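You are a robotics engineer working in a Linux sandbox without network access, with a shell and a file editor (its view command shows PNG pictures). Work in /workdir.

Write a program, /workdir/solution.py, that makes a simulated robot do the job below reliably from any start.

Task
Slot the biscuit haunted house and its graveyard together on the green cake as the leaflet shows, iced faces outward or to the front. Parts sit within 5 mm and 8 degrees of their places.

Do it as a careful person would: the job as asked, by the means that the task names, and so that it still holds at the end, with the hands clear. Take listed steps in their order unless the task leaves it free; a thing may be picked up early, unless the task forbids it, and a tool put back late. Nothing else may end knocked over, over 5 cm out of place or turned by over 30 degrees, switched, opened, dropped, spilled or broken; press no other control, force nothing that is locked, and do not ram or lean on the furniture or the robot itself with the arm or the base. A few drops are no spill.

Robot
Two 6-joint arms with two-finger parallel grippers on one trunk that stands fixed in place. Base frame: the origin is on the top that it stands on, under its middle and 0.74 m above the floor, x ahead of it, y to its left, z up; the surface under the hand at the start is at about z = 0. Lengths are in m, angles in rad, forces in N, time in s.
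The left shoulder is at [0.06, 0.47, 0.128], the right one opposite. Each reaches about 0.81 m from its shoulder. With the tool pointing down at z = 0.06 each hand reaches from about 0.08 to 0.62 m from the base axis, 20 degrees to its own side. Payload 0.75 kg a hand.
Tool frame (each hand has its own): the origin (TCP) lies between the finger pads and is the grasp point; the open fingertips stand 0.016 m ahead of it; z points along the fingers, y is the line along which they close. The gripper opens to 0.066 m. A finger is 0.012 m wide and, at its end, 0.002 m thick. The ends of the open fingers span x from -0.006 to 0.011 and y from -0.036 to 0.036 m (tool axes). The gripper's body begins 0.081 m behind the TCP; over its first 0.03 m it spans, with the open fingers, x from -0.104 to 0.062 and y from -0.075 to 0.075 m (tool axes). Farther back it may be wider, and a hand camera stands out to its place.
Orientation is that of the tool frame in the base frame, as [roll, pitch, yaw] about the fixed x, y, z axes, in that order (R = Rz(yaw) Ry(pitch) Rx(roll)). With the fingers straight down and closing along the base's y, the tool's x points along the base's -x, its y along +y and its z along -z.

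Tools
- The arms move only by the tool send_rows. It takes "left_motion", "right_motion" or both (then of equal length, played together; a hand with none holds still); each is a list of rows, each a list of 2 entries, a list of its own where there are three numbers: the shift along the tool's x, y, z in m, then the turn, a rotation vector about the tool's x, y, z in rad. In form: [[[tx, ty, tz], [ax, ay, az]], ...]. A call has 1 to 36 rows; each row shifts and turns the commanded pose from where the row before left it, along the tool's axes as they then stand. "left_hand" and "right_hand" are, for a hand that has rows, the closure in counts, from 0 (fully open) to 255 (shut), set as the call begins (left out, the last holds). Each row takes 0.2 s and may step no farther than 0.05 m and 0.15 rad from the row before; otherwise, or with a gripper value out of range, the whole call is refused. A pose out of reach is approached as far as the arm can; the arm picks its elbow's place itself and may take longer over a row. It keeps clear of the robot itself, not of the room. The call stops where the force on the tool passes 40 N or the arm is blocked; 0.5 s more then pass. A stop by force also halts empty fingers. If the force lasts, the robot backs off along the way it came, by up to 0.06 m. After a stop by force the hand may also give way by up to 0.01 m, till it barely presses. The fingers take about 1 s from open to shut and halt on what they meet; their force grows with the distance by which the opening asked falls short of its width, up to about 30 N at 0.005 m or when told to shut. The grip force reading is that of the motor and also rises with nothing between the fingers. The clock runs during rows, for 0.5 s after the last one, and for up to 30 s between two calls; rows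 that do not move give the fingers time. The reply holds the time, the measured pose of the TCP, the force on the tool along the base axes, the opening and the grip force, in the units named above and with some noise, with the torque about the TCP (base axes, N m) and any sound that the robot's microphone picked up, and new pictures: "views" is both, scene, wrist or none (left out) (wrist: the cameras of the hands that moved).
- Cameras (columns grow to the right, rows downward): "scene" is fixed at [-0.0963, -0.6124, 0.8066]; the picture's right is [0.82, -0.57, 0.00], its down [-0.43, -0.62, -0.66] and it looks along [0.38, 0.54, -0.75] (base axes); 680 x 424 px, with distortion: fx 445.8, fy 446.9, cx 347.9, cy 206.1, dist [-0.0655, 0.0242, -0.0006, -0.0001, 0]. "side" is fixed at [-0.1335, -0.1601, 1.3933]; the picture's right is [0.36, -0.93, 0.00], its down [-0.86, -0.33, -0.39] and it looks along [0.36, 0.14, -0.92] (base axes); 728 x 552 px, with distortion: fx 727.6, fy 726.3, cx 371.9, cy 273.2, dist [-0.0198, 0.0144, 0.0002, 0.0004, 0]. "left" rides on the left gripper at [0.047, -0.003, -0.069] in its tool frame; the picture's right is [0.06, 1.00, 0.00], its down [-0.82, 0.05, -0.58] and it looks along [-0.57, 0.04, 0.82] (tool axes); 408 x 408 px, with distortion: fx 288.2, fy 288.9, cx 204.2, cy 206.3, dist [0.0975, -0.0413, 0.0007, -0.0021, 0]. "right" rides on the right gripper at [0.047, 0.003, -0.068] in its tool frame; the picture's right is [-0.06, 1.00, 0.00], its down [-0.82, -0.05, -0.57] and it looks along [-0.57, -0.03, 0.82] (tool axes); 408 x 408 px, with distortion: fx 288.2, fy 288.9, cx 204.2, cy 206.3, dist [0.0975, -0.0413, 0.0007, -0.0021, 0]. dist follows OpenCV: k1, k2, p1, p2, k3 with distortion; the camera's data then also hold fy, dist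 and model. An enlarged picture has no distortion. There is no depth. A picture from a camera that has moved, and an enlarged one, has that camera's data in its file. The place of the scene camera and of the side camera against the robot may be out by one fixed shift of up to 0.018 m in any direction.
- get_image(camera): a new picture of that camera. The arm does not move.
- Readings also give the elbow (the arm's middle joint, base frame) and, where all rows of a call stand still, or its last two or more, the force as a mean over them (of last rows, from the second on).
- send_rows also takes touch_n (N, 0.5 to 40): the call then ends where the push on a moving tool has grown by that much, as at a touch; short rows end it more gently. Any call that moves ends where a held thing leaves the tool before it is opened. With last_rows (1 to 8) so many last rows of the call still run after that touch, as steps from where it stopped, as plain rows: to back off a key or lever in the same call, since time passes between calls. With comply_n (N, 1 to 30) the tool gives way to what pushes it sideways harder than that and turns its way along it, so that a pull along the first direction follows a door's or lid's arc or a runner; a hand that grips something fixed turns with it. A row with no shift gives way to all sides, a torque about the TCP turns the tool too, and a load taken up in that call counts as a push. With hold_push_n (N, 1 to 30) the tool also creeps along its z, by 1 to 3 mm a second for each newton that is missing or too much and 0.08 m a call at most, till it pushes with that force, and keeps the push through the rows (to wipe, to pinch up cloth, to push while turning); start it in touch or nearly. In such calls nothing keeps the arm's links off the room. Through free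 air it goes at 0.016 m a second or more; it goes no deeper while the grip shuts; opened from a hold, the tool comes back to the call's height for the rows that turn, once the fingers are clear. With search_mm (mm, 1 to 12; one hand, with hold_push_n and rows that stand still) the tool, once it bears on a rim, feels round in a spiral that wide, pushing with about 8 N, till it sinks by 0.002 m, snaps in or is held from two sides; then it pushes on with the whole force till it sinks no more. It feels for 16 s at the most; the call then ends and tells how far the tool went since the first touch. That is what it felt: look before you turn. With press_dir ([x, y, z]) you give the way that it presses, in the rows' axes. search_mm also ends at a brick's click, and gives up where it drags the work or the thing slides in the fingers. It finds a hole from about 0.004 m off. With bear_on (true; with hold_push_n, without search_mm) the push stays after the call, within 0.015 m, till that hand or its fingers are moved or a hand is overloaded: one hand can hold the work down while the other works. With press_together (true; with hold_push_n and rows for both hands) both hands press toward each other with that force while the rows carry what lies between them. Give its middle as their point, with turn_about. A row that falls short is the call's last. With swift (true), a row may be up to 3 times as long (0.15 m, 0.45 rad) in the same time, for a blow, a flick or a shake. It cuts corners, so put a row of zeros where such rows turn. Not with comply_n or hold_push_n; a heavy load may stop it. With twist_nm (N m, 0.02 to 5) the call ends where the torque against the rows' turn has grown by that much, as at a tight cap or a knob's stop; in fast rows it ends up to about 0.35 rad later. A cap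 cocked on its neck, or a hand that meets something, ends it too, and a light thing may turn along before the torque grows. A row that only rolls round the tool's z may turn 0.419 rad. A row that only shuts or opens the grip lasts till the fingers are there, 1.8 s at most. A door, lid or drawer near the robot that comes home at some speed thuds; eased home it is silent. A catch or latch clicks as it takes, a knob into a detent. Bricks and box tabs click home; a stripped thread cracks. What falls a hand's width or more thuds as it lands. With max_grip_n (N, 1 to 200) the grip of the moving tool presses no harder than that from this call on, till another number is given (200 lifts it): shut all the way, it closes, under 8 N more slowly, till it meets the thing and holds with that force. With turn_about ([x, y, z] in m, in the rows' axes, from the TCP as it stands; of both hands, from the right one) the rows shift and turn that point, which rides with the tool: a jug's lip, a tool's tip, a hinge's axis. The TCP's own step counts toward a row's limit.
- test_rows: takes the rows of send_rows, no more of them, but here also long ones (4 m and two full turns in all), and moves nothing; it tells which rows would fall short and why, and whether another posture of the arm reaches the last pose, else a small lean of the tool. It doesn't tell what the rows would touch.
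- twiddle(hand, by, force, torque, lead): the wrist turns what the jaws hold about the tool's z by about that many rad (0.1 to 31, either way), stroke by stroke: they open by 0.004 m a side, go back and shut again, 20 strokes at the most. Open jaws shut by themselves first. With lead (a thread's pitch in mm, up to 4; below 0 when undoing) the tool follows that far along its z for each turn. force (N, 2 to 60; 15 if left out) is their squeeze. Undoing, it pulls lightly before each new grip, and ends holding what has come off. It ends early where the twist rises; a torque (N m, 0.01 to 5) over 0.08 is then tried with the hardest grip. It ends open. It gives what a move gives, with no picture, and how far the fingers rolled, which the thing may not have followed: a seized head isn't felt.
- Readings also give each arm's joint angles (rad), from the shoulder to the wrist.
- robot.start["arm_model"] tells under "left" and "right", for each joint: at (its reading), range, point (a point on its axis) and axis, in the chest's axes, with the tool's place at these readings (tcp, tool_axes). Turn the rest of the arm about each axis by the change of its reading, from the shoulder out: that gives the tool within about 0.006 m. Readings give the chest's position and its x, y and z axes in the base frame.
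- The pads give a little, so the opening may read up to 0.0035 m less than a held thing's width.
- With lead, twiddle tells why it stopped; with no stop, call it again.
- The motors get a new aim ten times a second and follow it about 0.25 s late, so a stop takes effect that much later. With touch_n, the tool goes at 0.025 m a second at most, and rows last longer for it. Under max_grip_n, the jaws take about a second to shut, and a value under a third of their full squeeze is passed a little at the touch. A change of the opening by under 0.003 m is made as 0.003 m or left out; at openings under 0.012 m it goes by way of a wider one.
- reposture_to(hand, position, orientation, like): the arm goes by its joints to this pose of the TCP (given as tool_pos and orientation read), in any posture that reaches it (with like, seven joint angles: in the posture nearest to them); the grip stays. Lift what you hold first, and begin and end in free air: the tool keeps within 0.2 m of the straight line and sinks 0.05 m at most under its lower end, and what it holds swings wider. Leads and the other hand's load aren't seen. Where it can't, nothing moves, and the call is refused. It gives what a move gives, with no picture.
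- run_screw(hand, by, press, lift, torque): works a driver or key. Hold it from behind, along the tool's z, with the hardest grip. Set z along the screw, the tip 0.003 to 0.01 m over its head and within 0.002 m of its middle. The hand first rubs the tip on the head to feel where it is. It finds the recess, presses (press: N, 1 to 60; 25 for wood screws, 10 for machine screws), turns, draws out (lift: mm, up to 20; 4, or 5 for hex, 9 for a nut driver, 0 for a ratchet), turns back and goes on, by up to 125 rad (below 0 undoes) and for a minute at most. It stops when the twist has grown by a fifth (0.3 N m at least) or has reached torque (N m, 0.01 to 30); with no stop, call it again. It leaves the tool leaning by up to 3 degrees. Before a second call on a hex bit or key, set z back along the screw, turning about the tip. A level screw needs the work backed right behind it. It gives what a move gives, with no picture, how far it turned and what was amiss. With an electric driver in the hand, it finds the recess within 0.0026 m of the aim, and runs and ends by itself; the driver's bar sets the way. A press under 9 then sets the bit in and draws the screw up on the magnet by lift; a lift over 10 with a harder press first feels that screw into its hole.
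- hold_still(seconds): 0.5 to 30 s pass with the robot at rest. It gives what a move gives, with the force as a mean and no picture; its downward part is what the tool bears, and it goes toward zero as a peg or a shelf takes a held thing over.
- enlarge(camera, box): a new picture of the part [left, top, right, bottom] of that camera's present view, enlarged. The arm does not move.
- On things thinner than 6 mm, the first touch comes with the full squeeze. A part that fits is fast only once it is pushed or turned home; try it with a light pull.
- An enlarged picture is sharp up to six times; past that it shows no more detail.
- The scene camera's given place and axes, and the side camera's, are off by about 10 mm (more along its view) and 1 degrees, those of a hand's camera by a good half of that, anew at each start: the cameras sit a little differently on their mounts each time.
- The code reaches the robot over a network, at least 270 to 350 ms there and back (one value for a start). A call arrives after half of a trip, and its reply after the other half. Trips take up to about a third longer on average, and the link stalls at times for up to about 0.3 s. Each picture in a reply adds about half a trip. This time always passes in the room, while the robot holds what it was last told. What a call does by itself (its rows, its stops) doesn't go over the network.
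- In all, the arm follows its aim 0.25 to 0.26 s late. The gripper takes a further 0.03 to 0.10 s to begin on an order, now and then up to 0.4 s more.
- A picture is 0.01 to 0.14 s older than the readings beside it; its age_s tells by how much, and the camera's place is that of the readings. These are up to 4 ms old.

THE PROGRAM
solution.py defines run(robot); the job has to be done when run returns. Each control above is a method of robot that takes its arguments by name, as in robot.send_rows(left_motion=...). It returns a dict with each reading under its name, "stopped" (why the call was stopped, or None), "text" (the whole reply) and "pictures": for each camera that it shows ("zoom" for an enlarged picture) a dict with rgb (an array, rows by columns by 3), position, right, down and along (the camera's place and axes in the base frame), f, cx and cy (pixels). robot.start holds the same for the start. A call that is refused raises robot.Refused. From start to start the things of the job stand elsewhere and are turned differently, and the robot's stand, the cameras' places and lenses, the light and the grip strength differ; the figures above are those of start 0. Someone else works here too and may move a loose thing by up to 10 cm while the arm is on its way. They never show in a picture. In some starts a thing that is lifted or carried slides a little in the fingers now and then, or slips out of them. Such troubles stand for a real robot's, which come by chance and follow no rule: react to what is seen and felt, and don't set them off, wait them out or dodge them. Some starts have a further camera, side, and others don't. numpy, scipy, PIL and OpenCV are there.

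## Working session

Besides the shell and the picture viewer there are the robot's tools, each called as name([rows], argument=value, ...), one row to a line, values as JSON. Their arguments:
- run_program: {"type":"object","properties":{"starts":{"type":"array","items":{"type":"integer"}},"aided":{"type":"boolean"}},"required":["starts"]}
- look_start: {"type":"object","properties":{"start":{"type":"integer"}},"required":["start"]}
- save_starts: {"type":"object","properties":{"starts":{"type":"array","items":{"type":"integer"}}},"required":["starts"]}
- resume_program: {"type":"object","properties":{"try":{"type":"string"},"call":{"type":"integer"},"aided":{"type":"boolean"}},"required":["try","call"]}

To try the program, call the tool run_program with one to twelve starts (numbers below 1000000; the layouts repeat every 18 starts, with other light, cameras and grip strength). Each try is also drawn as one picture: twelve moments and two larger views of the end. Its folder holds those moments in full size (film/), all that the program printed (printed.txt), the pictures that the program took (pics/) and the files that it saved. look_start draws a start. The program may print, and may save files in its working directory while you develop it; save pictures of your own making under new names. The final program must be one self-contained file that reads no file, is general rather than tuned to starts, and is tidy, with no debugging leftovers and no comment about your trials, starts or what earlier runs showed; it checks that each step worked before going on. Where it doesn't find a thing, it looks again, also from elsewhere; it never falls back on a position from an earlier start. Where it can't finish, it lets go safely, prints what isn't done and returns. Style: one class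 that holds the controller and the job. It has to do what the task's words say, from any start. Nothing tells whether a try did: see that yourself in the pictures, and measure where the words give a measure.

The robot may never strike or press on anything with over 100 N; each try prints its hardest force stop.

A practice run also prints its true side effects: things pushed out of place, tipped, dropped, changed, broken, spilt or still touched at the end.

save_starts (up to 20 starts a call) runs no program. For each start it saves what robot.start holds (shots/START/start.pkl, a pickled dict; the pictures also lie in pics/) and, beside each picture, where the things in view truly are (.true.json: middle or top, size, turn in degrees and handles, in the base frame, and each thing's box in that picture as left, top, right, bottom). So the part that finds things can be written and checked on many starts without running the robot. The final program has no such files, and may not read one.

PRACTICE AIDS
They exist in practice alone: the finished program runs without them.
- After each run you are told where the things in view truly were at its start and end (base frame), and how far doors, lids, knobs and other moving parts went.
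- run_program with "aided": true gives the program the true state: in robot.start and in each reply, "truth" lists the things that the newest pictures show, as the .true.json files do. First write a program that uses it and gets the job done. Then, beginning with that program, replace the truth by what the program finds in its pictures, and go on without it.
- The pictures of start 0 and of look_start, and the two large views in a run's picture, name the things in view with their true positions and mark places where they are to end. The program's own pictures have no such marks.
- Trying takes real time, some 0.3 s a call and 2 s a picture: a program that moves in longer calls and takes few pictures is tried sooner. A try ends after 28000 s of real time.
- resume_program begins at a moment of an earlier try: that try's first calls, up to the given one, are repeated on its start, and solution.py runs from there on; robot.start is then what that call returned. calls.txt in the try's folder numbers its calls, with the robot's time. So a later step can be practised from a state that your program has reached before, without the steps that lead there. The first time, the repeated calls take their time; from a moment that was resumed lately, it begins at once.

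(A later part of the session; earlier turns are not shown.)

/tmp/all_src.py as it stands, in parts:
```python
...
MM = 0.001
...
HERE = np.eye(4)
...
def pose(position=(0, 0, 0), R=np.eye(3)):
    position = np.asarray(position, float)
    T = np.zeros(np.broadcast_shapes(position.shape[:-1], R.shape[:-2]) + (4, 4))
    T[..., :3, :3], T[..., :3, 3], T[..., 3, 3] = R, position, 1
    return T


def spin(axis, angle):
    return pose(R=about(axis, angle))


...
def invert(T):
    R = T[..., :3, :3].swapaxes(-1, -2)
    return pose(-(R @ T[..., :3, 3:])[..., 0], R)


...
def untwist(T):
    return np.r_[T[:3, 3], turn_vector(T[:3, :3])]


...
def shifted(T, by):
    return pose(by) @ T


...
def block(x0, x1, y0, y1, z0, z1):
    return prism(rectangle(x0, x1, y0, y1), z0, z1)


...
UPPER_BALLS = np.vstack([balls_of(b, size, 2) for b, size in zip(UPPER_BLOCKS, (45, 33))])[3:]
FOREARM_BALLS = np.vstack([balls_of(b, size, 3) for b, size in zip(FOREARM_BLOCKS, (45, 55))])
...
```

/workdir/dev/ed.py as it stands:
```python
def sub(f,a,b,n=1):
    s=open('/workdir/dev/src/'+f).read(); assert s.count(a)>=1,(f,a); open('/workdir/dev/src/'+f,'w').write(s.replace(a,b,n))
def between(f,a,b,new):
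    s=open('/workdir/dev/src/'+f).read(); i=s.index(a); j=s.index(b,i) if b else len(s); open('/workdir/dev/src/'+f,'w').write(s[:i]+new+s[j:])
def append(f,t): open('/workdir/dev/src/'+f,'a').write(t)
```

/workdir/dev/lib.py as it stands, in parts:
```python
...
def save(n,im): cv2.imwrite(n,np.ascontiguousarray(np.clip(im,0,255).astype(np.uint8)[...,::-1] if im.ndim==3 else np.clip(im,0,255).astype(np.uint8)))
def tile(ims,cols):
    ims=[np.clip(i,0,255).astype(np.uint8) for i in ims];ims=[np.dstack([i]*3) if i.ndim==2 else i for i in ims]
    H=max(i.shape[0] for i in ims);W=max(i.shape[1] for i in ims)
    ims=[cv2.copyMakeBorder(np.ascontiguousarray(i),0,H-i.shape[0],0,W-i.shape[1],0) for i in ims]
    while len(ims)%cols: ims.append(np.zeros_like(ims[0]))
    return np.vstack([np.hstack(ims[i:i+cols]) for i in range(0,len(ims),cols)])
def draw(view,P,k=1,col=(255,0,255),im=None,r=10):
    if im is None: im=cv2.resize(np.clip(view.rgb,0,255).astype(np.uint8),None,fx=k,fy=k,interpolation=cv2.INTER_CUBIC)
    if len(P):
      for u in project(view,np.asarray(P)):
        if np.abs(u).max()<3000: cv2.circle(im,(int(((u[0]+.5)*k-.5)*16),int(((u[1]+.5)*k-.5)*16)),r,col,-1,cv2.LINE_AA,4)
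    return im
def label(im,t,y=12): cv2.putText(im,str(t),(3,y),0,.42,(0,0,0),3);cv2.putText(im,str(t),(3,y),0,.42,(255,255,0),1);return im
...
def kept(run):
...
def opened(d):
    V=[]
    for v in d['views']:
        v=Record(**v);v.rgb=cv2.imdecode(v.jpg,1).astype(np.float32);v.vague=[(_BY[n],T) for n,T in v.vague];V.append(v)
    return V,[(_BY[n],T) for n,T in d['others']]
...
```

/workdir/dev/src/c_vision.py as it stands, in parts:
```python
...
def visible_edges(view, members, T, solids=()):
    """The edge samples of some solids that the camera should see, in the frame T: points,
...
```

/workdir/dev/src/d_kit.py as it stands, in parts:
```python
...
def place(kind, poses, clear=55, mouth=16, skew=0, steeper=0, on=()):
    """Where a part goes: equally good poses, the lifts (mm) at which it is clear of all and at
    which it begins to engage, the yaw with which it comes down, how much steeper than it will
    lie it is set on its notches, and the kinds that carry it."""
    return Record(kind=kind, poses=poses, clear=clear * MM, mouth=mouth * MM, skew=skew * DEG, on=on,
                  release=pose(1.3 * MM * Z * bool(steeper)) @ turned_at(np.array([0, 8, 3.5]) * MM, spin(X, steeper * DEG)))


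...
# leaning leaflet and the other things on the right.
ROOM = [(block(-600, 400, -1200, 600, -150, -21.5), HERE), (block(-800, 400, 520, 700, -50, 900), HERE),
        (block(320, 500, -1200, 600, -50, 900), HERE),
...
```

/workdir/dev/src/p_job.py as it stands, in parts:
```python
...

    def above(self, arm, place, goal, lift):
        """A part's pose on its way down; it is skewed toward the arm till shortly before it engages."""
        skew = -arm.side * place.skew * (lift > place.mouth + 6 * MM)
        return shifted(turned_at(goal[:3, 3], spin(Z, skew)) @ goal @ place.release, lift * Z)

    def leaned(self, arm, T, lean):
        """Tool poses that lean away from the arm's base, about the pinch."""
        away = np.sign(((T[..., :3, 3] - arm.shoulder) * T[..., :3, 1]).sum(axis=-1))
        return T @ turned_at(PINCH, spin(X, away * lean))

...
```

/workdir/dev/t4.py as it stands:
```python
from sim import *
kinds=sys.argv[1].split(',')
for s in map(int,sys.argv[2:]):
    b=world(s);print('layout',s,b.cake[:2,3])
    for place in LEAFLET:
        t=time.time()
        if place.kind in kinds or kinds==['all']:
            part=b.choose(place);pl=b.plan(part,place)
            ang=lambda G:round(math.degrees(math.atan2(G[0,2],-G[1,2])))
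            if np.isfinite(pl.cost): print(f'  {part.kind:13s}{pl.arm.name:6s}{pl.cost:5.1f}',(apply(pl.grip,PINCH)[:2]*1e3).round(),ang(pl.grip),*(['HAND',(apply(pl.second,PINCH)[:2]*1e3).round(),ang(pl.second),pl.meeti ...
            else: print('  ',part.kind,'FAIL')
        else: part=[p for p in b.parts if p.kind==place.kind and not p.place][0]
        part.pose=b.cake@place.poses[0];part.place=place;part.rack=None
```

```bash
cd /workdir/dev; cat sp.py show.py; python show.py 055_start106 395 403; cat lib.py | head -60
```

```text
from lib import *
# sp.py RUN call,call,... : crops round the fitted part
ims=[]
for arg in sys.argv[1:]:
    run,calls=arg.split(':');calls=list(map(int,calls.split(',')))
    for d in kept(run):
        if d['tag']=='fit' and d['call'] in calls:
            V,others=opened(d);sh=SHAPES[d['name']];s=(sh,d['result'])
            for v in V:
                px=project(v,apply(d['result'],np.r_[sh.balls[:,:3],sh.box]));c=(px.min(0)+px.max(0))/2;h=np.ptp(px,axis=0).max()*.5+8;k=150/h
                M=np.array([[k,0,150-k*c[0]],[0,k,150-k*c[1]]]);im=cv2.warpAffine(v.rgb,M,(300,300),flags=cv2.INTER_CUBIC).clip(0,255).astype(np.uint8)
                for u in project(v,visible_edges(v,[s],HERE,others+[s])[0]): cv2.circle(im,tuple((16*(M[:,:2]@u+M[:,2])).astype(int)),9,(0,0,255),-1,cv2.LINE_AA,4)
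                ims.append(label(im,f"{run[9:]}:{d['call']} {v.arm} x{k:.1f}"))
save('/tmp/a.png',tile(ims,6))
# show.py run first last [scale] [cols] [name]
from lib import *
a=sys.argv;k=int(a[4]) if len(a)>4 else 1;cols=int(a[5]) if len(a)>5 else 4
ims=[im for d in kept(a[1]) if int(a[2])<=d['call']<=int(a[3]) and (len(a)<7 or a[6] in d['name']) for im in shown(d,k,k>1)]
print(len(ims));save('/tmp/a.png',tile(ims[:20],cols))
4
"""loads the program's sections for offline work"""
import glob,os
_d=os.path.dirname(os.path.abspath(__file__))
open('/tmp/all_src.py','w').write(''.join(open(_f).read() for _f in sorted(glob.glob(_d+'/src/*.py'))))
exec(compile(open('/tmp/all_src.py').read(),'/tmp/all_src.py','exec'))
import pickle,json,sys,time
np.set_printoptions(precision=2,suppress=True,linewidth=170)
def save(n,im): cv2.imwrite(n,np.ascontiguousarray(np.clip(im,0,255).astype(np.uint8)[...,::-1] if im.ndim==3 else np.clip(im,0,255).astype(np.uint8)))
def tile(ims,cols):
    ims=[np.clip(i,0,255).astype(np.uint8) for i in ims];ims=[np.dstack([i]*3) if i.ndim==2 else i for i in ims]
    H=max(i.shape[0] for i in ims);W=max(i.shape[1] for i in ims)
    ims=[cv2.copyMakeBorder(np.ascontiguousarray(i),0,H-i.shape[0],0,W-i.shape[1],0) for i in ims]
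    while len(ims)%cols: ims.append(np.zeros_like(ims[0]))
    return np.vstack([np.hstack(ims[i:i+cols]) for i in range(0,len(ims),cols)])
def draw(view,P,k=1,col=(255,0,255),im=None,r=10):
    if im is None: im=cv2.resize(np.clip(view.rgb,0,255).astype(np.uint8),None,fx=k,fy=k,interpolation=cv2.INTER_CUBIC)
    if len(P):
      for u in project(view,np.asarray(P)):
        if np.abs(u).max()<3000: cv2.circle(im,(int(((u[0]+.5)*k-.5)*16),int(((u[1]+.5)*k-.5)*16)),r,col,-1,cv2.LINE_AA,4)
    return im
def label(im,t,y=12): cv2.putText(im,str(t),(3,y),0,.42,(0,0,0),3);cv2.putText(im,str(t),(3,y),0,.42,(255,255,0),1);return im
def rectify(view,T,ur,vr,res=.25,g=10,z=0):
    """picture on the plane z of the frame T (mm)"""
    u=np.arange(ur[0],ur[1],res);v=np.arange(vr[1],vr[0],-res)
    P=np.stack([*np.meshgrid(u,v),np.full((len(v),len(u)),float(z))],-1)*MM
    im=np.clip(cv2.remap(view.rgb,project(view,apply(T,P)).astype(np.float32),None,cv2.INTER_CUBIC),0,255).astype(np.uint8)
    if g:
        ov=im.copy()
        for k in np.arange(np.ceil(ur[0]/g),ur[1]/g):
            x=int(round((k*g-ur[0])/res));cv2.line(ov,(x,0),(x,len(v)),(0,255,255) if k%5 else (255,255,0),1)
        for k in np.arange(np.ceil(vr[0]/g),vr[1]/g):
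            y=int(round((vr[1]-k*g)/res));cv2.line(ov,(0,y),(len(u),y),(0,255,255) if k%5 else (255,255,0),1)
        im=cv2.addWeighted(im,.75,ov,.25,0)
        for k in np.arange(np.ceil(ur[0]/g),ur[1]/g): cv2.putText(im,str(int(k*g)),(int((k*g-ur[0])/res)-8,10),0,.33,(255,255,255),1)
        for k in np.arange(np.ceil(vr[0]/g),vr[1]/g): cv2.putText(im,str(int(k*g)),(0,int((vr[1]-k*g)/res)+4),0,.33,(255,255,255),1)
    return im
_BY={**SHAPES,'cake':CAKE,'rack':RACK,**dict(enumerate(FINGER_BLOCKS+HAND_BLOCKS+UPPER_BLOCKS+FOREARM_BLOCKS))}
def kept(run):
    out=[]
    with open(sorted(glob.glob(f'/workdir/runs/{run}*/keep.pkl'),key=len)[0],'rb') as f:
        while True:
            try: d=pickle.load(f)
            except Exception: break
            if 'view' in d: d['view'].rgb=d['view'].rgb.astype(np.float32)
            out.append(d)
    return out
def opened(d):
    V=[]
    for v in d['views']:
        v=Record(**v);v.rgb=cv2.imdecode(v.jpg,1).astype(np.float32);v.vague=[(_BY[n],T) for n,T in v.vague];V.append(v)
    return V,[(_BY[n],T) for n,T in d['others']]
def shown(d,k=1,prior=False):
    V,others=opened(d);ims=[]
    for v in V:
        if d['tag']=='rack': e=visible_edges(v,others,HERE,others);im=draw(v,e[0],k,r=7)
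        else:
            s=(SHAPES[d['name']],d['result']);im=None
            im=draw(v,visible_edges(v,[(CAKE,d['cake'])],HERE,others[1:]+[s])[0],k,(0,255,255),r=5*k)
            if prior: im=draw(v,visible_edges(v,[(s[0],d['prior'])],HERE,others)[0],k,(255,255,0),im,r=5*k)
            im=draw(v,visible_edges(v,[s],HERE,others+[s])[0],k,im=im,r=6*k)
```

View /tmp/a.png

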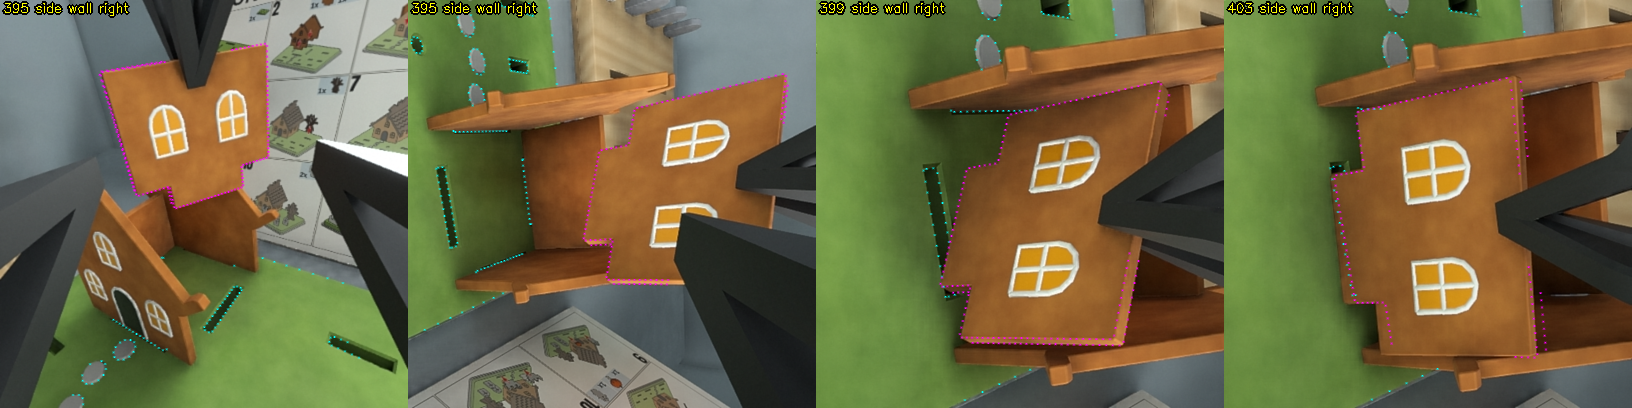

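```bash
cd /workdir/dev; grep -h "leant" ../runs/057_start108/log.txt | cut -c1-200 | head; cat x18.py; cat > t35.py <<'E'
from lib import *
print((UPPER_BALLS*1e3).round()); print((FOREARM_BALLS*1e3).round())
E
python t35.py; grep -n "def frames" -A28 src/a_math.py; grep -n "def balls_of" -A14 src/b_shapes.py
```

```text
111 TEXT ['the left upper arm leant on something, up to 4 N']
143 TEXT ['the left upper arm leant on something, up to 6 N']
171 TEXT ['the left upper arm leant on something, up to 27 N']
196 TEXT ['the left upper arm leant on something, up to 25 N']
def wall(b):
    arm = b.left
    for waist in (-0.35, -0.6, -0.8, -1.1):
        q = np.array([waist, -0.15, 1.9, 0, 1.2, 0.]); b.send(arm, [q] * 3)
        for k in range(70):
            q = q + (0, -0.012, 0.006, 0, 0, 0); b.send(arm, [q] * 2); text = b.robot.last['text']
            if 'leant' in text:
                up, fo, _ = b.frames(arm, arm.joints[None]); B = moved_balls(up, UPPER_BALLS)
                b.note('WALL', arm.joints.tolist(), (B[0, :, 1] + B[0, :, 3]).max() * 1e3, b.cake[:3, 3] * 1e3, yaw_of(b.cake) / DEG, arm.errors[:2] * 1e3); break
        b.send(arm, [np.array([waist, -0.15, 1.9, 0, 1.2, 0.])] * 3)
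def run(robot):
    b = make(robot)
    try:
        b.learn_arms()
        if b.cake[1, 3] < 0.07: wall(b)
        else:
            for side in SEATS: b.find_rack(side)
            for arm in b.arms: b.hone(arm)
            for place in LEAFLET:
                if place.kind in ('gravestone', 'ghost'):
                    b.note('=====', place.kind); b.fill(place)
            b.free_hands()
    except Exception: traceback.print_exc(file=_LOG); print(traceback.format_exc()[-600:])
    finish(b)
[[  0.   0. 158.  31.]
 [  0.   0. 202.  31.]
 [  0.   0. 248.  31.]
 [  0.   0. 292.  31.]
 [  7. -18. 285.  22.]
 [  7. -18. 315.  22.]
 [  7.  18. 285.  22.]
 [  7.  18. 315.  22.]
 [ 40. -18. 285.  22.]
 [ 40. -18. 315.  22.]
 [ 40.  18. 285.  22.]
 [ 40.  18. 315.  22.]
 [ 73. -18. 285.  22.]
 [ 73. -18. 315.  22.]
 [ 73.  18. 285.  22.]
 [ 73.  18. 315.  22.]]
[[  0.   0.  25.  33.]
 [  0.   0.  75.  33.]
 [  0.   0. 125.  33.]
 [  0.   0. 177.  43.]
 [  0.   0. 230.  43.]
 [  0.   0. 283.  43.]]
120:def frames(q):
121-    """The poses of the upper arm, the forearm and the tool, seen from the shoulder."""
122-    upper = about(Z, q[..., 0]) @ about(Y, q[..., 1])
123-    fore = upper @ about(Y, q[..., 2])
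124-    hand = fore @ about(Z, q[..., 3]) @ about(Y, q[..., 4]) @ about(Z, q[..., 5])
125-    elbow = upper @ UPPER_ARM
126-    return (pose(R=upper @ about(Y, KINK)), pose(elbow, fore),
127-            pose(elbow + FOREARM * fore[..., 2] + HAND * hand[..., 2], hand))
128-
129-
130-def chain(q):
131-    """The tool's pose, a point on each joint's axis, and the axes."""
132-    _, fore, T = frames(q)
133-    elbow, wrist, level = fore[:3, 3], apply(fore, FOREARM * Z), fore[:3, 1]
134-    axes = np.array([Z, level, level, fore[:3, 2], fore[:3, :3] @ about(Z, q[3])[:, 1], T[:3, 2]])
135-    return T, np.array([np.zeros(3), np.zeros(3), elbow, wrist, wrist, wrist]), axes
136-
137-
138-def joints_for(T):
139-    """Joint angles (elbow up) for a tool pose seen from the shoulder; stretched if too far."""
140-    x, y, z = np.moveaxis(T[..., :3, 3] - HAND * T[..., :3, 2], -1, 0)
141-    upper = length(UPPER_ARM)
142-    c = np.clip((x * x + y * y + z * z - upper ** 2 - FOREARM ** 2) / (2 * upper * FOREARM), -1, 1)
143-    waist, bend = np.arctan2(y, x), np.arccos(c)
144-    lean = np.arctan2(np.hypot(x, y), z) - np.arctan2(FOREARM * np.sin(bend), upper + FOREARM * c)
145-    R = about(Y, -lean - bend) @ about(Z, -waist) @ T[..., :3, :3]
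146-    return np.stack([waist, lean - KINK, bend + KINK, np.arctan2(R[..., 1, 2], R[..., 0, 2]),
147-                     np.arccos(np.clip(R[..., 2, 2], -1, 1)), np.arctan2(R[..., 2, 1], -R[..., 2, 0])], -1)
148-
66:def balls_of(shape, size, extra=0.0):
67-    """Balls of about this size (mm) that fill a block, each grown by the extra."""
68-    counts = np.maximum(np.round((shape.box[1] - shape.box[0]) / (size * MM)), 1).astype(int)
69-    cell = (shape.box[1] - shape.box[0]) / counts
70-    centres = shape.box[0] + (np.indices(counts).reshape(3, -1).T + 0.5) * cell
71-    return np.c_[centres, np.full(len(centres), 0.36 * length(cell) + extra * MM)]
72-
73-
74-def moved_balls(T, balls):
75-    centres = apply(T, balls[:, :3])
76-    return np.concatenate([centres, np.broadcast_to(balls[:, 3:], centres.shape[:-1] + (1,))], -1)
77-
78-
79-def from_outline(shape, points):
80-    """Signed distance of points from the outline, in the shape's x-y plane or, if the shape is
```

```bash
cd /workdir/dev; grep -h "WALL" ../runs/057_start108/log.txt | cut -c1-260; cat pl.sh sim.py
```

```text
111 WALL [-0.3464000136018535, -0.695094255732846, 2.17296795553703, -0.00325666343763625, 1.209653332609313, -0.0003906232816048956] 557.896 [375.43  44.65  21.04] -0.249 [-14.71   3.67]
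143 WALL [-0.5981803670527913, -0.4893672477437461, 2.0688682558786864, 0.0004582452022456347, 1.2115991048223222, -0.003151486376391982] 553.048 [375.43  44.65  21.04] -0.249 [-14.71   3.67]
171 WALL [-0.7973559912948044, -0.42963553587405573, 2.041955615087714, 0.0001435516795896909, 1.2127812703213576, -0.0019210592202534749] 550.077 [375.43  44.65  21.04] -0.249 [-14.71   3.67]
196 WALL [-1.1005187065058744, -0.39695375835265945, 2.024701080642753, 0.00012281835381979339, 1.215225727167435, -0.005201688728586082] 550.626 [375.43  44.65  21.04] -0.249 [-14.71   3.67]
#!/bin/bash
(timeout 560 python t4.py $1 0 1 2 3 4 5 6 7 8 > /tmp/p1.txt 2>&1 &  timeout 560 python t4.py $1 9 10 11 12 13 14 15 16 17 > /tmp/p2.txt 2>&1; wait); cat /tmp/p1.txt /tmp/p2.txt | awk '/^layout/{printf "\n%s: ",$2;next}{s=substr($0,3,4) ":" substr($0,16,1) int(substr($0,22,5)); if($0~/HAND/) s=s "H"; if($0~/FAIL/) s=substr($0,4,6) "FAIL"; printf "%s ",s}'
"""offline planning harness: perfect arms, true poses"""
from lib import *
src=''.join(open(f).read() for f in sorted(glob.glob('/workdir/dev/src/[m-y]*.py')))
VERB=[0]
Builder.note=lambda self,*a: print('   ',*[round(float(x),3) if isinstance(x,(float,np.floating)) else x for x in a]) if VERB[0] else None
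Builder.keep=lambda *a:None
F=pickle.load(open('/workdir/dev/fixed.pkl','rb'))
def world(s):
    st=pickle.load(open(f'/workdir/shots/{s}/start.pkl','rb'))
    b=Builder(Record(start=st))
    th={(t['name'],tuple(t['centre'])):t for c in('side','scene') for t in json.load(open(f'/workdir/shots/{s}/pics/000_{c}.true.json'))['things']}.values()
    T=F[s,'side'][1]; b.scene=b.cake=flat_pose(T[0,3],T[1,3],CAKE_TOP,0)
    for side,ref in (('left','gingerbread house front'),('right','plain gingerbread gable')):
        r=[t for t in th if t['name']==ref][0]; b.racks[side]=flat_pose(*r['centre'][:2],0,(r['yaw']+90)*DEG)
    for p in b.parts:
        if p.rack: p.pose=b.racks[p.rack]@p.seat
        else:
            t=[t for t in th if 'pump' in t['name']][0]; p.pose=flat_pose(*t['centre'][:2],0,0)@UPRIGHT
            if t['tilt']: p.pose=pose((*t['centre'][:2],.0145))@spin(Z,90*DEG)@UPRIGHT@spin(X,t['tilt']*DEG)@pose(-p.shape.centre)
    return b
```

```bash
cd /workdir/dev; cat > /tmp/e2.py <<'E'
from ed import *
sub('d_kit.py','block(-800, 400, 520, 700, -50, 900)','block(-800, 400, 498, 700, -50, 900)')
between('p_job.py','    def above(','    def leaned(','''    def above(self, arm, place, goal, lift):
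        """A part's pose on its way down. Till shortly before it engages, a side wall is swung in
        about its end that is farther from the arm, so that both ends are well between the gables."""
        skew = place.skew * (lift > place.mouth + 6 * MM)
        inward = pose(-45 * MM * math.sin(skew) * Z)
        return shifted(goal @ inward @ spin(Y, -arm.side * skew) @ place.release, lift * Z)

''')
sub('p_job.py','''        """A part's pose on its way down. Till shortly before it engages, a side wall is swung in
        about its end that is farther from the arm, so that both ends are well between the gables."""''','''        """A part's pose on its way down. Till shortly before it engages, a side wall is skewed
        toward the arm and shifted inward, so that both its ends come down between the gables."""''')
E
PYTHONPATH=. python /tmp/e2.py; cat t4.py; ./pl.sh all
```

```text
from sim import *
kinds=sys.argv[1].split(',')
for s in map(int,sys.argv[2:]):
    b=world(s);print('layout',s,b.cake[:2,3])
    for place in LEAFLET:
        t=time.time()
        if place.kind in kinds or kinds==['all']:
            part=b.choose(place);pl=b.plan(part,place)
            ang=lambda G:round(math.degrees(math.atan2(G[0,2],-G[1,2])))
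            if np.isfinite(pl.cost): print(f'  {part.kind:13s}{pl.arm.name:6s}{pl.cost:5.1f}',(apply(pl.grip,PINCH)[:2]*1e3).round(),ang(pl.grip),*(['HAND',(apply(pl.second,PINCH)[:2]*1e3).round(),ang(pl.second),pl.meeting[:3,3]] if pl.meeting is not None else []),f'{time.time()-t:.1f}s')
            else: print('  ',part.kind,'FAIL')
        else: part=[p for p in b.parts if p.kind==place.kind and not p.place][0]
        part.pose=b.cake@place.poses[0];part.place=place;part.rack=None

0: plai:r0 hous:l0 side:l0 side:l1 bat :r3 roof:r2 roof:r1 spli:l11H poin:l7H grav:l9H grav:l12H grav:l0 pump:r3 ghos:l3 fenc:l3 fenc:r1 
1: plai:r0 hous:l0 side:l0 side:l0 bat :r8H roof:r9H roof:r3 spli:l2 poin:l2 grav:l0 grav:l0 grav:l0 pump:r2 ghos:l4 fenc:l4 fenc:r1 
2: plai:l0 hous:l0 side:l0 side:l0 bat :l0 roof:r9H roof:l1 spli:l1 poin:l2 grav:l0 grav:l0 grav:l2 pump:r3 ghos:l14 fenc:l2 fenc:r2 
3: plai:r0 hous:l0 side:l0 side:l0 bat :r3 roof:r9H roof:r1 spli:l5 poin:l3 grav:l4 grav:l4 grav:l5 pump:r2 ghos:l7 fenc:l3 fenc:r1 
4: plai:r0 hous:l0 side:l0 side:l0 bat :l4 roof:r9H roof:r3 spli:l2 poin:l2 grav:l0 grav:l0 grav:l0 pump:r2 ghos:l3 fenc:l2 fenc:r1 
5: plai:r0 hous:l0 side:l0 side:l0 bat :r4 roof:r9H roof:r1 spli:l10H poin:l7H grav:l2 grav:l0 grav:l0 pump:r3 ghos:l4 fenc:l3 fenc:r1 
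6: plai:r0 hous:l0 side:l0 side:l0 bat :l4 roof:r9H roof:r4 spli:l2 poin:l1 grav:l0 grav:l0 grav:l0 pump:r3 ghos:l4 fenc:l2 fenc:r1 
7: plai:r0 hous:l0 side:l0 side:l0 bat :r4 roof:r9H roof:r1 spli:l8H poin:l7H grav:l1 grav:l0 grav:l0 pump:r2 ghos:l3 fenc:r10H fenc:r1 
8: plai:l0 hous:l0 side:l0 side:l0 bat :l1 roof:r9H roof:l0 spli:l1 poin:l2 grav:l0 grav:l0 grav:l0 pump:r9H ghos:l5 fenc:l2 fenc:r2 
9: plai:r0 hous:l0 side:l0 side:l0 bat :r5 roof:r3 roof:r1 spli:l9H poin:l7H grav:l8H grav:l1 grav:l4 pump:l2 ghos:l3 fenc:l6 fenc:r1 
10: plai:r0 hous:l0 side:l0 side:l0 bat :r2 roof:r2 roof:r1 spli:l13H poin:l7H grav:l3 grav:l0 grav:l0 pump:r3 ghos:l3 fenc:r10H fenc:r1 
11: plai:r0 hous:l0 side:l0 side:l0 bat :l3 roof:r9H roof:r6 spli:l2 poin:l2 grav:l0 grav:l0 grav:l0 pump:r3 ghos:l4 fenc:l2 fenc:r1 
12: plai:r0 hous:l0 side:l0 side:l0 bat :r8H roof:r8H roof:r2 spli:l6 poin:l2 grav:l0 grav:l0 grav:l2 pump:r3 ghos:l6 fenc:l3 fenc:r1 
13: plai:l1 hous:l0 side:l0 side:l0 bat :l0 roof:r9H roof:l1 spli:l1 poin:l2 grav:l0 grav:l0 grav:l0 pump:r3 ghos:l5 fenc:l2 fenc:r2 
14: plai:r0 hous:l0 side:l0 side:l0 bat :l2 roof:r9H roof:l2 spli:l1 poin:l2 grav:l0 grav:l0 grav:l0 pump:r3 ghos:l7 fenc:l2 fenc:r1 
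15: plai:r6H hous:l0 side:l0 side:l0 bat :l3 roof:r10H roof:l1 spli:l1 poin:l2 grav:l0 grav:l8 grav:l5 pump:l3 ghos:l12 fenc:l1 fenc:r2 
16: plai:l1 hous:l0 side:l0 side:l0 bat :l0 roof:r9H roof:l0 spli:l1 poin:l2 grav:l0 grav:l0 grav:l0 pump:r17H ghos:l4 fenc:l2 fenc:r2 
17: plai:r0 hous:l0 side:l0 side:l0 bat :r3 roof:r9H roof:r1 spli:l4 poin:l7H grav:l0 grav:l0 grav:l0 pump:r2 ghos:l3 fenc:l10 fenc:r2 
```

```bash
cd /workdir/dev; grep -h " rack " ../runs/05[05]_start*/log.txt | awk '{print $3,$4,$5,$6,$7,$8,$9,$10,$11,$12,$13}' | tr -d '[]' | awk '{d=sqrt($4*$4+$5*$5); if (d>1.5 || $2<0.55) print $0, d}' | head -70; grep -n "fence" ../runs/055_start105/log.txt | head -30 | cut -c1-160; sed -n '/^def refine/,/^def search/p' src/c_vision.py
```

```text
left 0.93 1038 -0.59 -2.67 -0.41 0. 0. -4.87   2.73441
right 0.88 183  1.25 -1.28 0. 0. 0. 3.73  1.78911
right 0.76 116 0.29 2.18 0. 0. 0. 2.51   2.1992
right 0.79 183  0.29 -3.18 0. 0. 0. -2.51  3.1932
left 0.56 104 -0.68 -2.17 0. 0. 0. 0.9   2.27405
left 0.77 144  0.43 3.43 0. 0. 0. -1.78  3.45685
left 0.86 76 -0.21 -3.64 0. 0. 0. 5.45   3.64605
right 0.78 133 0.11 2.71 0. 0. 0. 1.58   2.71223
right 0.72 82 -0.88 -2.74 0. 0. 0. -4.57   2.87785
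left 0.92 1016  -0.91 -3.39 -0.66 0. 0. -19.22  3.51001
right 0.89 875 -0.14 3.41 -0.66 0. 0. 10.36   3.41287
right 0.85 132 -0.5 -1.45 0. 0. 0. -2.99   1.53379
left 0.76 235 0.6 3.49 0. 0. 0. 0.22   3.5412
left 0.8 129  0.3 -5.51 0. 0. 0. -6.4  5.51816
left 0.78 99  0.21 6.94 0. 0. 0. -0.66  6.94318
left 0.77 101  0.03 -2.45 0. 0. 0. 1.5  2.45018
left 0.79 76 -0.92 -2.73 0. 0. 0. 9.58   2.88085
left 0.84 75  1.38 -3.33 0. 0. 0. -17.55  3.60462
left 0.82 76 -1.17 3.42 0. 0. 0. 14.45   3.6146
right 0.7 184 0.8 4.82 0. 0. 0. 3.79   4.88594
right 0.82 87  0.32 -3.78 0. 0. 0. -2.64  3.79352
left 0.93 930 -0.85 -1.59 -0.53 0. 0. 0.21   1.80294
right 0.8 256  1.07 -1.22 0. 0. 0. -2.38  1.62274
right 0.8 165 0.66 1.74 0. 0. 0. 2.52   1.86097
left 0.87 139  0.23 -1.84 0. 0. 0. -0.63  1.85432
left 0.81 73  0.17 -3.11 0. 0. 0. -2.07  3.11464
right 0.74 144 -0.84 1.43 0. 0. 0. -5.96   1.65846
right 0.72 84  0.95 -3.2 0. 0. 0. 1.91  3.33804
left 0.92 962  1.45 2.1 -0.18 0. 0. 8.91  2.55196
right 0.86 301  0.35 -1.52 0. 0. 0. -3.13  1.55978
left 0.71 324 0.3 4.29 0. 0. 0. 0.16   4.30048
left 0.88 140  0.3 -6.47 0. 0. 0. -8.93  6.47695
left 0.79 92 -0.98 1.21 0. 0. 0. 8.45   1.55708
left 0.82 136 0.93 2.37 0. 0. 0. 1.34   2.54594
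left 0.8 71 -0.49 -3.02 0. 0. 0. 2.19   3.05949
right 0.81 145 0.1 3.02 0. 0. 0. 1.54   3.02166
right 0.86 764  2.42 -1.67 -0.22 0. 0. -17.94  2.94029
left 0.75 234  0.27 7.42 0. 0. 0. -0.91  7.42491
left 0.72 146  0.04 -5.23 0. 0. 0. -8.42  5.23015
left 0.7 159 -0.34 1.77 0. 0. 0. 9.58   1.80236
left 0.68 109 0.04 2.49 0. 0. 0. 3.39   2.49032
left 0.74 137 -0.03 1.81 0. 0. 0. -3.45   1.81025
left 0.73 137 0.12 1.93 0. 0. 0. 0.13   1.93373
right 0.74 85  0.05 -2.42 0. 0. 0. 0.91  2.42052
right 0.96 678  2.45 3.47 -0.04 0. 0. 39.4  4.24775
left 0.77 221 -0.12 4.04 0. 0. 0. -1.03   4.04178
left 0.77 90 -0.34 -5.02 0. 0. 0. 2.03   5.0315
left 0.76 198  0.12 2.91 0. 0. 0. -2.8  2.91247
left 0.73 157 0.5 4.46 0. 0. 0. 2.34   4.48794
left 0.86 99 -0.18 -2.76 0. 0. 0. 1.4   2.76586
left 0.71 70 -0.36 -4.73 0. 0. 0. 0.03   4.74368
right 0.66 173 0.56 2.72 0. 0. 0. 0.21   2.77705
right 0.76 86 -0.85 -8.07 0. 0. 0. -3.43   8.11464
right 0.9 941  1.42 -1.39 -0.01 0. 0. -5.96  1.98708
right 0.83 208 -1.09 -1.73 0. 0. 0. -6.46   2.04475
left 0.8 359 -0.57 -1.98 0. 0. 0. -8.45   2.06041
right 0.87 113 -0.61 2.54 0. 0. 0. 2.45   2.61222
right 0.77 144  0.11 -2.33 0. 0. 0. -0.41  2.3326
left 0.71 120 -0.42 1.47 0. 0. 0. 8.99   1.52882
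left 0.79 133  0.43 -1.66 0. 0. 0. -7.33  1.71479
left 0.83 101 -0.09 -3.9 0. 0. 0. -1.12   3.90104
left 0.64 127 0.08 4.47 0. 0. 0. 4.67   4.47072
left 0.71 201  0.16 2.72 0. 0. 0. -4.38  2.7247
left 0.76 103  0.07 -6.1 0. 0. 0. 0.66  6.1004
left 0.7 93 -0.33 2.65 0. 0. 0. -2.29   2.67047
left 0.65 45 0.51 2.19 0. 0. 0. 1.51   2.2486
left 0.7 97 -0.27 -2.41 0. 0. 0. -0.56   2.42508
left 0.78 113 -0.19 2. 0. 0. 0. -3.12   2.009
left 0.69 111 -0.38 1.6 0. 0. 0. -1.46   1.64451
left 0.63 32  0.41 -1.48 0. 0. 0. 7.38  1.53574
944:1273 ===== fence
946:1273 plan fence 1.966 left  [ 0.02 29.37  0.  ] [ 0.26 -0.96  0.  ]
950:1280 fit fence [np.float64(0.85)] 68 [ 1.55 -0.05  1.39 -2.42  0.37 -0.11]
953:1292 closed fence 10.6 5.9 3.1
961:1305 fit fence [np.float64(0.7), np.float64(0.7)] 171 [ 0.43 -0.42 -0.97 -0.54  3.04 -0.07]
965:1309 fit fence [np.float64(0.64), np.float64(0.64)] 90 [ 0.23 -0.03 -0.04 -0.01  0.18  0.06]
969:1313 fit fence [np.float64(0.64), np.float64(0.64)] 67 [-0.02 -0.09 -0.06  0.16 -1.36  0.27]
974:1316 fit fence [np.float64(0.86)] 54 [-0.34 -0.08 -0.05  0.22 -1.94  0.38]
979:1319 fit fence [np.float64(0.84)] 53 [ 0.11 -0.07 -0.03  0.25 -0.57  0.28]
983:1323 fit fence [np.float64(0.76)] 114 [-0.12  0.12 -0.11 -0.13  0.02  0.06]
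984:1323 PLACED fence 0.762 [-0.12  0.12 -0.11 -0.13  0.02  0.06]
985:1323 ===== fence
986:1323 plan fence 2.395 right  [ 6.   29.64  0.  ] [-0.49 -0.87  0.  ]
989:1328 fit fence [np.float64(0.56), np.float64(0.55)] 71 [ 0.19  0.02 -0.32  0.73  0.35 -0.02]
992:1336 closed fence 10.4 5.9 4.6
1000:1350 fit fence [np.float64(0.38), np.float64(0.59)] 216 [-8.08 -0.69  3.13 -0.87 -3.44  0.43]
1004:1354 fit fence [np.float64(0.74)] 121 [ 0.23 -0.08  0.24  0.15  0.2  -0.02]
1008:1362 fit fence [np.float64(0.63), np.float64(0.63)] 100 [-0.12 -0.11 -0.1   0.09 -0.49 -0.06]
1012:1364 fit fence [np.float64(0.58), np.float64(0.64)] 90 [ 0.52 -0.09 -1.74  0.03 -6.77 -0.1 ]
1017:1368 fit fence [np.float64(0.26), np.float64(0.27)] 81 [0.64 0.01 0.29 0.02 0.07 0.01]
1018:1368 TROUBLE fence it is not to be seen in the fingers
1019:1370 plan fence 0.225 right  [13.4  27.88  0.94] [-0.32 -0.95 -0.01]
1027:1379 fit fence [np.float64(0.27), np.float64(0.79)] 177 [  2.6    0.76  -4.22   1.25 -16.35  -0.74]
1029:1379 TROUBLE fence it has shifted in the fingers
1030:1379 plan fence 12.739 right handover [10.64 23.77  0.2 ] [-0.04 -1.    0.01]
1036:1388 fit fence [np.float64(0.62), np.float64(0.62)] 222 [ 0.02  0.67  0.08  1.9  -0.46  1.04]
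1073:1461 TROUBLE fence it has slipped out of the fingers
1074:1462 TROUBLE fence it has slipped out of the fingers
1075:1464 TROUBLE fence it has slipped out of the fingers
1076:1464 TROUBLE fence lost
def refine(sights, T, spread, reaches=(5, 4, 3, 2, 2), prior=None):
    """Moves a shape's pose till its edges lie on those of the pictures. A sight is (view, edge
    samples); spread is how far the pose may be from the prior, along and about its own axes.
    Gives the pose, the share of the edges found, and the information about the pose."""
    prior = T if prior is None else prior
    stiffness = np.diag(1 / np.asarray(spread, float) ** 2)
    sights = [(view, edges) for view, edges in sights if len(edges[0]) >= 4]
    if not sights:
        return Record(pose=T, support=0.0, count=0, information=np.zeros((6, 6)))
    for reach in reaches:
        rows = []
        for view, (points, ways, weight) in sights:
            pixels, normal = edge_normals(view, apply(T, points), ways @ T[:3, :3].T)
            offset, strength = nearest_edges(view, pixels, normal, reach)
            slopes = [((project(view, apply(T @ twist(1e-5 * e), points)) - pixels) * normal).sum(axis=1)
                      for e in np.eye(6)]
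            clear = strength ** 2 / (strength ** 2 + 0.03 ** 2) * in_picture(view, pixels)
            worth = np.full(len(clear), min(1, EDGE_SAMPLES / weight.sum()) / EDGE_NOISE ** 2)
            rows.append(np.c_[np.array(slopes).T / 1e-5, offset, weight, clear, worth])
        J, (offset, weight, clear, worth) = np.vstack(rows)[:, :6], np.vstack(rows)[:, 6:].T
        drift, step = untwist(invert(prior) @ T), np.zeros(6)
        for scale in (reach / 2, reach / 3, reach / 4, reach / 4):
            trust = weight * clear * worth / (1 + ((offset - J @ step) / scale) ** 2) ** 2
            information = J.T @ (trust[:, None] * J)
            step = np.linalg.solve(information + stiffness, J.T @ (trust * offset) - stiffness @ drift)
        T = T @ twist(step)
    support = weight @ (clear * (abs(offset - J @ step) < 1.0)) / weight.sum()
    return Record(pose=T, support=support, count=len(weight), information=information)
```

```bash
cd /workdir/dev; cat > t36.py <<'E'
from lib import *
ims=[]
for run in ('055_start105','055_start110','055_start111'):
    for d in kept(run):
        if d['tag']=='rack':
            m=untwist(invert(d['prior'])@d['result'])*1e3
            if abs(m[1])>4:
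                V,others=opened(d);v=V[0]
                old=[(s,d['prior']@invert(d['result'])@T) for s,T in others]
                im=draw(v,visible_edges(v,old,HERE,old)[0],1,(0,255,255),r=9)
                im=draw(v,visible_edges(v,others,HERE,others)[0],1,im=im,r=9)
                ims.append(label(im,f"{run[9:]} {d['call']} {m[:2].round(1)}"))
print(len(ims));save('/tmp/a.png',tile(ims[:12],4))
E
python t36.py; sed -n '/^def visible_edges/,/^def refine/p' src/c_vision.py
```

```text
8
def visible_edges(view, members, T, solids=()):
    """The edge samples of some solids that the camera should see, in the frame T: points,
    directions, weights. Other solids hide what is behind them, the view's vague ones with a margin."""
    eye, rows = view.pose[:3, 3], []
    for shape, U in members:
        edges = facing_edges(shape, apply(invert(U), eye))
        rows.append(np.c_[apply(U, edges[:, :3]), edges[:, 3:6] @ U[:3, :3].T, edges[:, 6]])
    edges = np.vstack(rows)
    edges = edges[in_picture(view, project(view, edges[:, :3]))]
    edges = edges[~hidden(solids, eye, edges[:, :3], -0.7 * MM)]
    edges = edges[~hidden(view.vague, eye, edges[:, :3], 1.5 * MM)]
    return apply(invert(T), edges[:, :3]), edges[:, 3:6] @ T[:3, :3], edges[:, 6]


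def edge_normals(view, points, ways):
    """Where edge samples fall in the picture, and the normal of each there."""
    pixels = project(view, points)
    tangent = unit(project(view, points + 1e-4 * ways) - pixels)
    return pixels, np.c_[-tangent[:, 1], tangent[:, 0]]


def stressed(rgb):
    """Colours, with their hue counting for more than their brightness."""
    return 1.6 * rgb - rgb.mean(axis=-1, keepdims=True)


def tones(view):
    """The picture on a scale where a step counts alike in light and in shade."""
    if not hasattr(view, "tones"):
        view.tones = stressed(np.log(view.rgb + 25)).astype(np.float32)
    return view.tones


def edge_maps(view, blur):
    """For each of eight directions, how clearly an edge with that normal passes each pixel."""
    image = cv2.GaussianBlur(tones(view), (0, 0), 0.9)
    gx, gy = [np.atleast_3d(cv2.Sobel(image, cv2.CV_32F, 1 - k, k, scale=1 / 8)) for k in (0, 1)]
    xx, xy, yy = (gx * gx).sum(axis=2), (gx * gy).sum(axis=2), (gy * gy).sum(axis=2)
    total = xx + yy + 1e-9
    maps = []
    for angle in np.arange(8) * math.pi / 8:
        c, s = math.cos(angle), math.sin(angle)
        share = (c * c * xx + 2 * c * s * xy + s * s * yy) / total
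        maps.append(cv2.GaussianBlur((share * share) ** 2 * total / (total + 0.03 ** 2), (0, 0), blur))
    return np.array(maps)


def evidence(view, maps, placed, ways, weight, shifts):
    """How well some edge samples lie on a picture's edges when they are moved by each shift."""
    _, normal = edge_normals(view, placed, ways)
    bins = np.round(np.arctan2(normal[:, 1], normal[:, 0]) * 8 / math.pi).astype(int) % 8
    pixels = project(view, placed + shifts[:, None])
    inside = in_picture(view, pixels, 0)
    pixels = (pixels * inside[..., None] + 0.5).astype(int)
    return (maps[bins, pixels[..., 1], pixels[..., 0]] * inside) @ weight


def search(sights, poses, shifts, blur):
    """The best of all poses, each moved by all shifts. A sight is a view and edge samples."""
    score = np.zeros((len(poses), len(shifts)))
    for view, edges in sights:
        maps, every = edge_maps(view, blur), max(1, len(edges[0]) // 100)
        points, ways, weight = [a[::every] for a in edges]
        for k, T in enumerate(poses if len(points) else ()):
            score[k] += evidence(view, maps, apply(T, points), ways @ T[:3, :3].T, weight * every, shifts)
    k, n = np.unravel_index(score.argmax(), score.shape)
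    return shifted(poses[k], shifts[n])


def likeliest(views, shape, poses, shifts, solids):
    """Like search, for poses that show different edges: those that are missing count against one."""
    score = np.zeros((len(poses), len(shifts)))
    for view in views:
        maps = edge_maps(view, 0.9 * MM * view.focal[0] / length(view.pose[:3, 3] - poses[0, :3, 3])) - 0.1
        for k, T in enumerate(poses):
            score[k] += evidence(view, maps, *visible_edges(view, [(shape, T)], HERE, solids + [(shape, T)]), shifts)
    k, n = np.unravel_index(score.argmax(), score.shape)
    return shifted(poses[k], shifts[n])


def leanings(widest, step):
    """Turns that lean the y axis every way, in even steps up to an angle."""
    return np.array([spin(about(Y, heading) @ X, tilt) for tilt in np.arange(0, widest, step)
                     for heading in np.linspace(0, 2 * math.pi, 1 + int(2 * math.pi * math.sin(tilt) / step), False)])


def grid(*spans):
    """All sums of one multiple of each step; a span is (step vector, multiples either way)."""
    points = np.zeros((1, 3))
    for step, count in spans:
        points = (points[:, None] + np.arange(-count, count + 1)[:, None] * step).reshape(-1, 3)
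    return points


def nearest_edges(view, pixels, normal, reach):
    """How far along each normal the picture's edge lies (pixels), and how strong it is."""
    steps = np.arange(-reach - 1.5, reach + 1.51, 0.5)
    tangent = normal[:, ::-1] * (1, -1)
    line = pixels[:, None] + steps[:, None] * normal[:, None]
    profile = sum(sample(view.rgb, line + k * tangent[:, None]) for k in (-1, 0, 1)) / 3
    change = profile[:, 2:] - profile[:, :-2]
    level = profile[:, 1:-1] + 25
    slope, contrast = length(stressed(change)), length(stressed(change / level))[:, 1:-1]
    before, here, after = slope[:, :-2], slope[:, 1:-1], slope[:, 2:]
    steps = steps[2:-2]
    peaks = (here >= before) & (here >= after)
    pick = np.argmax(peaks * contrast / (contrast + 0.1) * np.exp(-0.5 * (steps / reach) ** 2), axis=1)
    a, b, c, strength, found = [v[np.arange(len(pick)), pick] for v in (before, here, after, contrast, peaks)]
    return steps[pick] + 0.25 * (a - c) / np.minimum(a - 2 * b + c, -1e-9) * found, strength * found


def refine(sights, T, spread, reaches=(5, 4, 3, 2, 2), prior=None):
```

View /tmp/a.png

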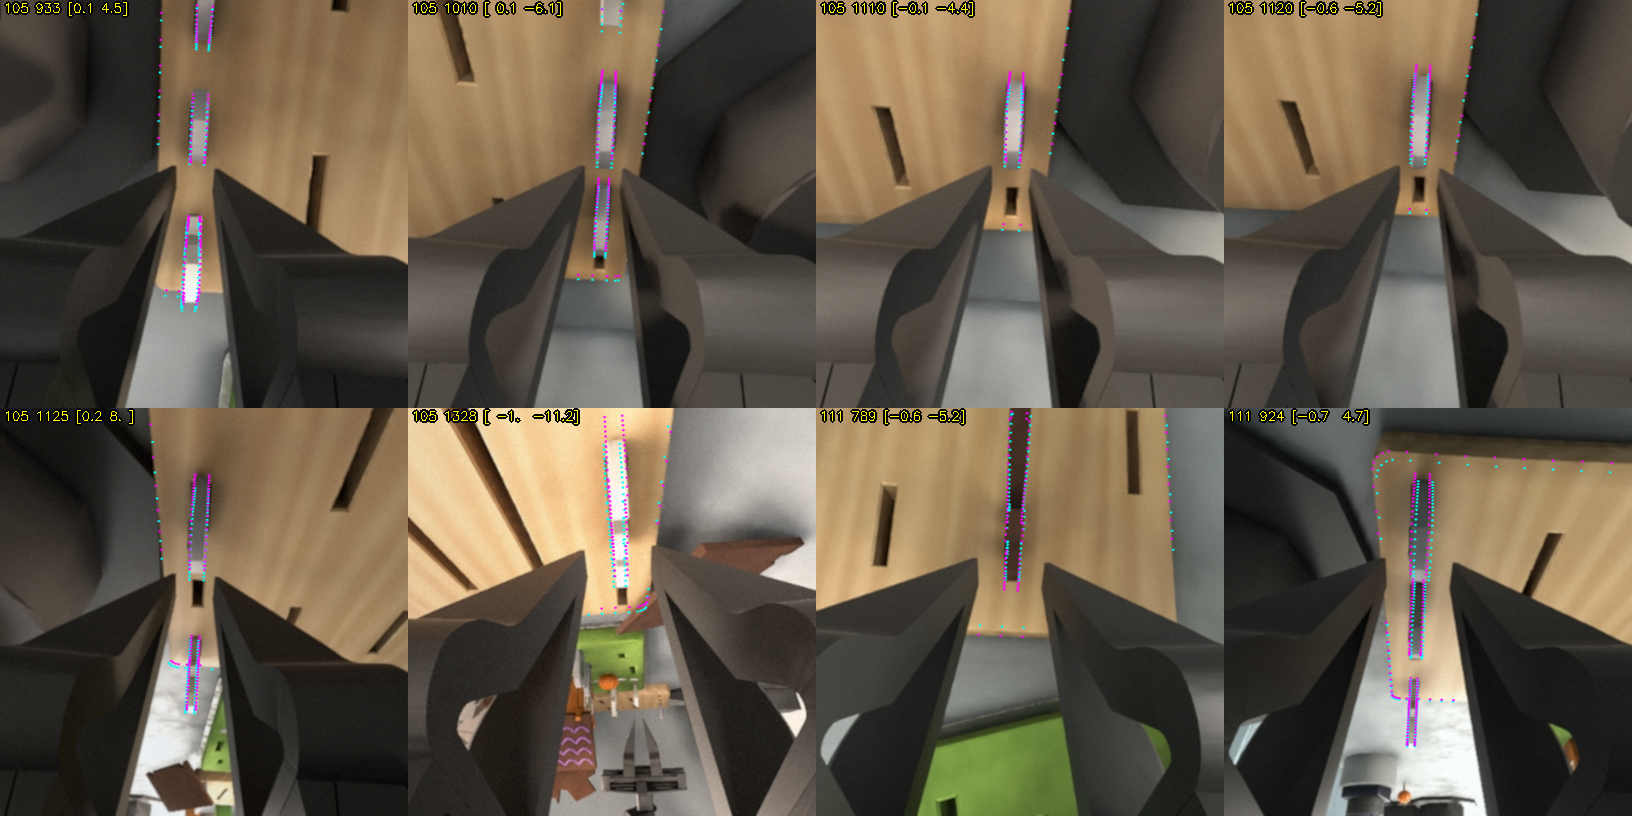

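```bash
cd /workdir/dev; python sp.py 055_start105:1350,1354,1362,1364,1368,1379,1305,1309,1313; sed -n 995,1030p ../runs/055_start105/log.txt | cut -c1-150 | sed 's/np.float64//g'
```

```text
1341 vantage left 3.489 0.155 34 -106
1342 travel left [[220, 289, 90], [235, 186, 128]]
1345 travel left [[168, 307, 60], [167, 182, 115]]
1350 true up left 0.95 71 [-0.05 -0.31 -0.43  0.62 -0.34 -0.38]
1350 true up left 0.9 134 [ 0.1  -0.23  0.07  0.47 -0.27  0.3 ]
1350 fit fence [(0.38), (0.59)] 216 [-8.08 -0.69  3.13 -0.87 -3.44  0.43]
1350 grip 4.3 [-0.68 -0.88  0.4 ]
1351 settled right 0 [ 0.73 -0.17  0.65 -1.31  2.2  -0.17]
1354 true up left 0.92 94 [-0.05 -0.08  0.24 -0.25 -0.34  0.58]
1354 fit fence [(0.74)] 121 [ 0.23 -0.08  0.24  0.15  0.2  -0.02]
1354 grip 4.0 [-0.76 -0.74  0.38]
1360 settled right 6 [-0.17 -0.6  -0.08  0.03 -1.69 -8.85]
1362 true up left 0.9 92 [-0.03 -0.11  0.47 -0.35 -0.34  0.46]
1362 fit fence [(0.63), (0.63)] 100 [-0.12 -0.11 -0.1   0.09 -0.49 -0.06]
1362 grip 4.0 [-0.86 -0.65  0.31]
1362 found [-0.63 13.88  0.45 -1.45  2.25 -0.75]
1364 true up left 0.85 94 [ 0.02 -0.18  0.3  -0.11 -0.29  0.4 ]
1364 fit fence [(0.58), (0.64)] 90 [ 0.52 -0.09 -1.74  0.03 -6.77 -0.1 ]
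1364 grip 3.8 [-0.94 -0.64  0.13]
1364 found [  -1.38   11.55   -0.59   -2.14    7.12 -107.99]
1367 settled right 1 [ 0.08 -0.68 -0.01  0.2  -2.29  7.72]
1368 true up left 0.91 92 [-0.03 -0.1   0.14 -0.31 -0.09  0.56]
1368 fit fence [(0.26), (0.27)] 81 [0.64 0.01 0.29 0.02 0.07 0.01]
1368 TROUBLE fence it is not to be seen in the fingers
1370 plan fence 0.225 right  [13.4  27.88  0.94] [-0.32 -0.95 -0.01]
1370 travel right [[243, 119, 104]]
1372 vantage left 6.222 0.193 18 -15
1372 vantage left 2.906 0.204 27 -62
1372 travel left [[175, 206, 143]]
1376 travel left [[152, 138, 101]]
1379 true up left 0.79 108 [ 0.12  0.53 -0.49  0.45 -0.61  0.2 ]
1379 true up left 0.92 146 [ 0.02  0.21  0.24  0.97  0.05 -0.23]
1379 fit fence [(0.27), (0.79)] 177 [  2.6    0.76  -4.22   1.25 -16.35  -0.74]
1379 grip 3.6 [-0.2   0.68 -0.61]
1379 TROUBLE fence it has shifted in the fingers
1379 plan fence 12.739 right handover [10.64 23.77  0.2 ] [-0.04 -1.    0.01]
```

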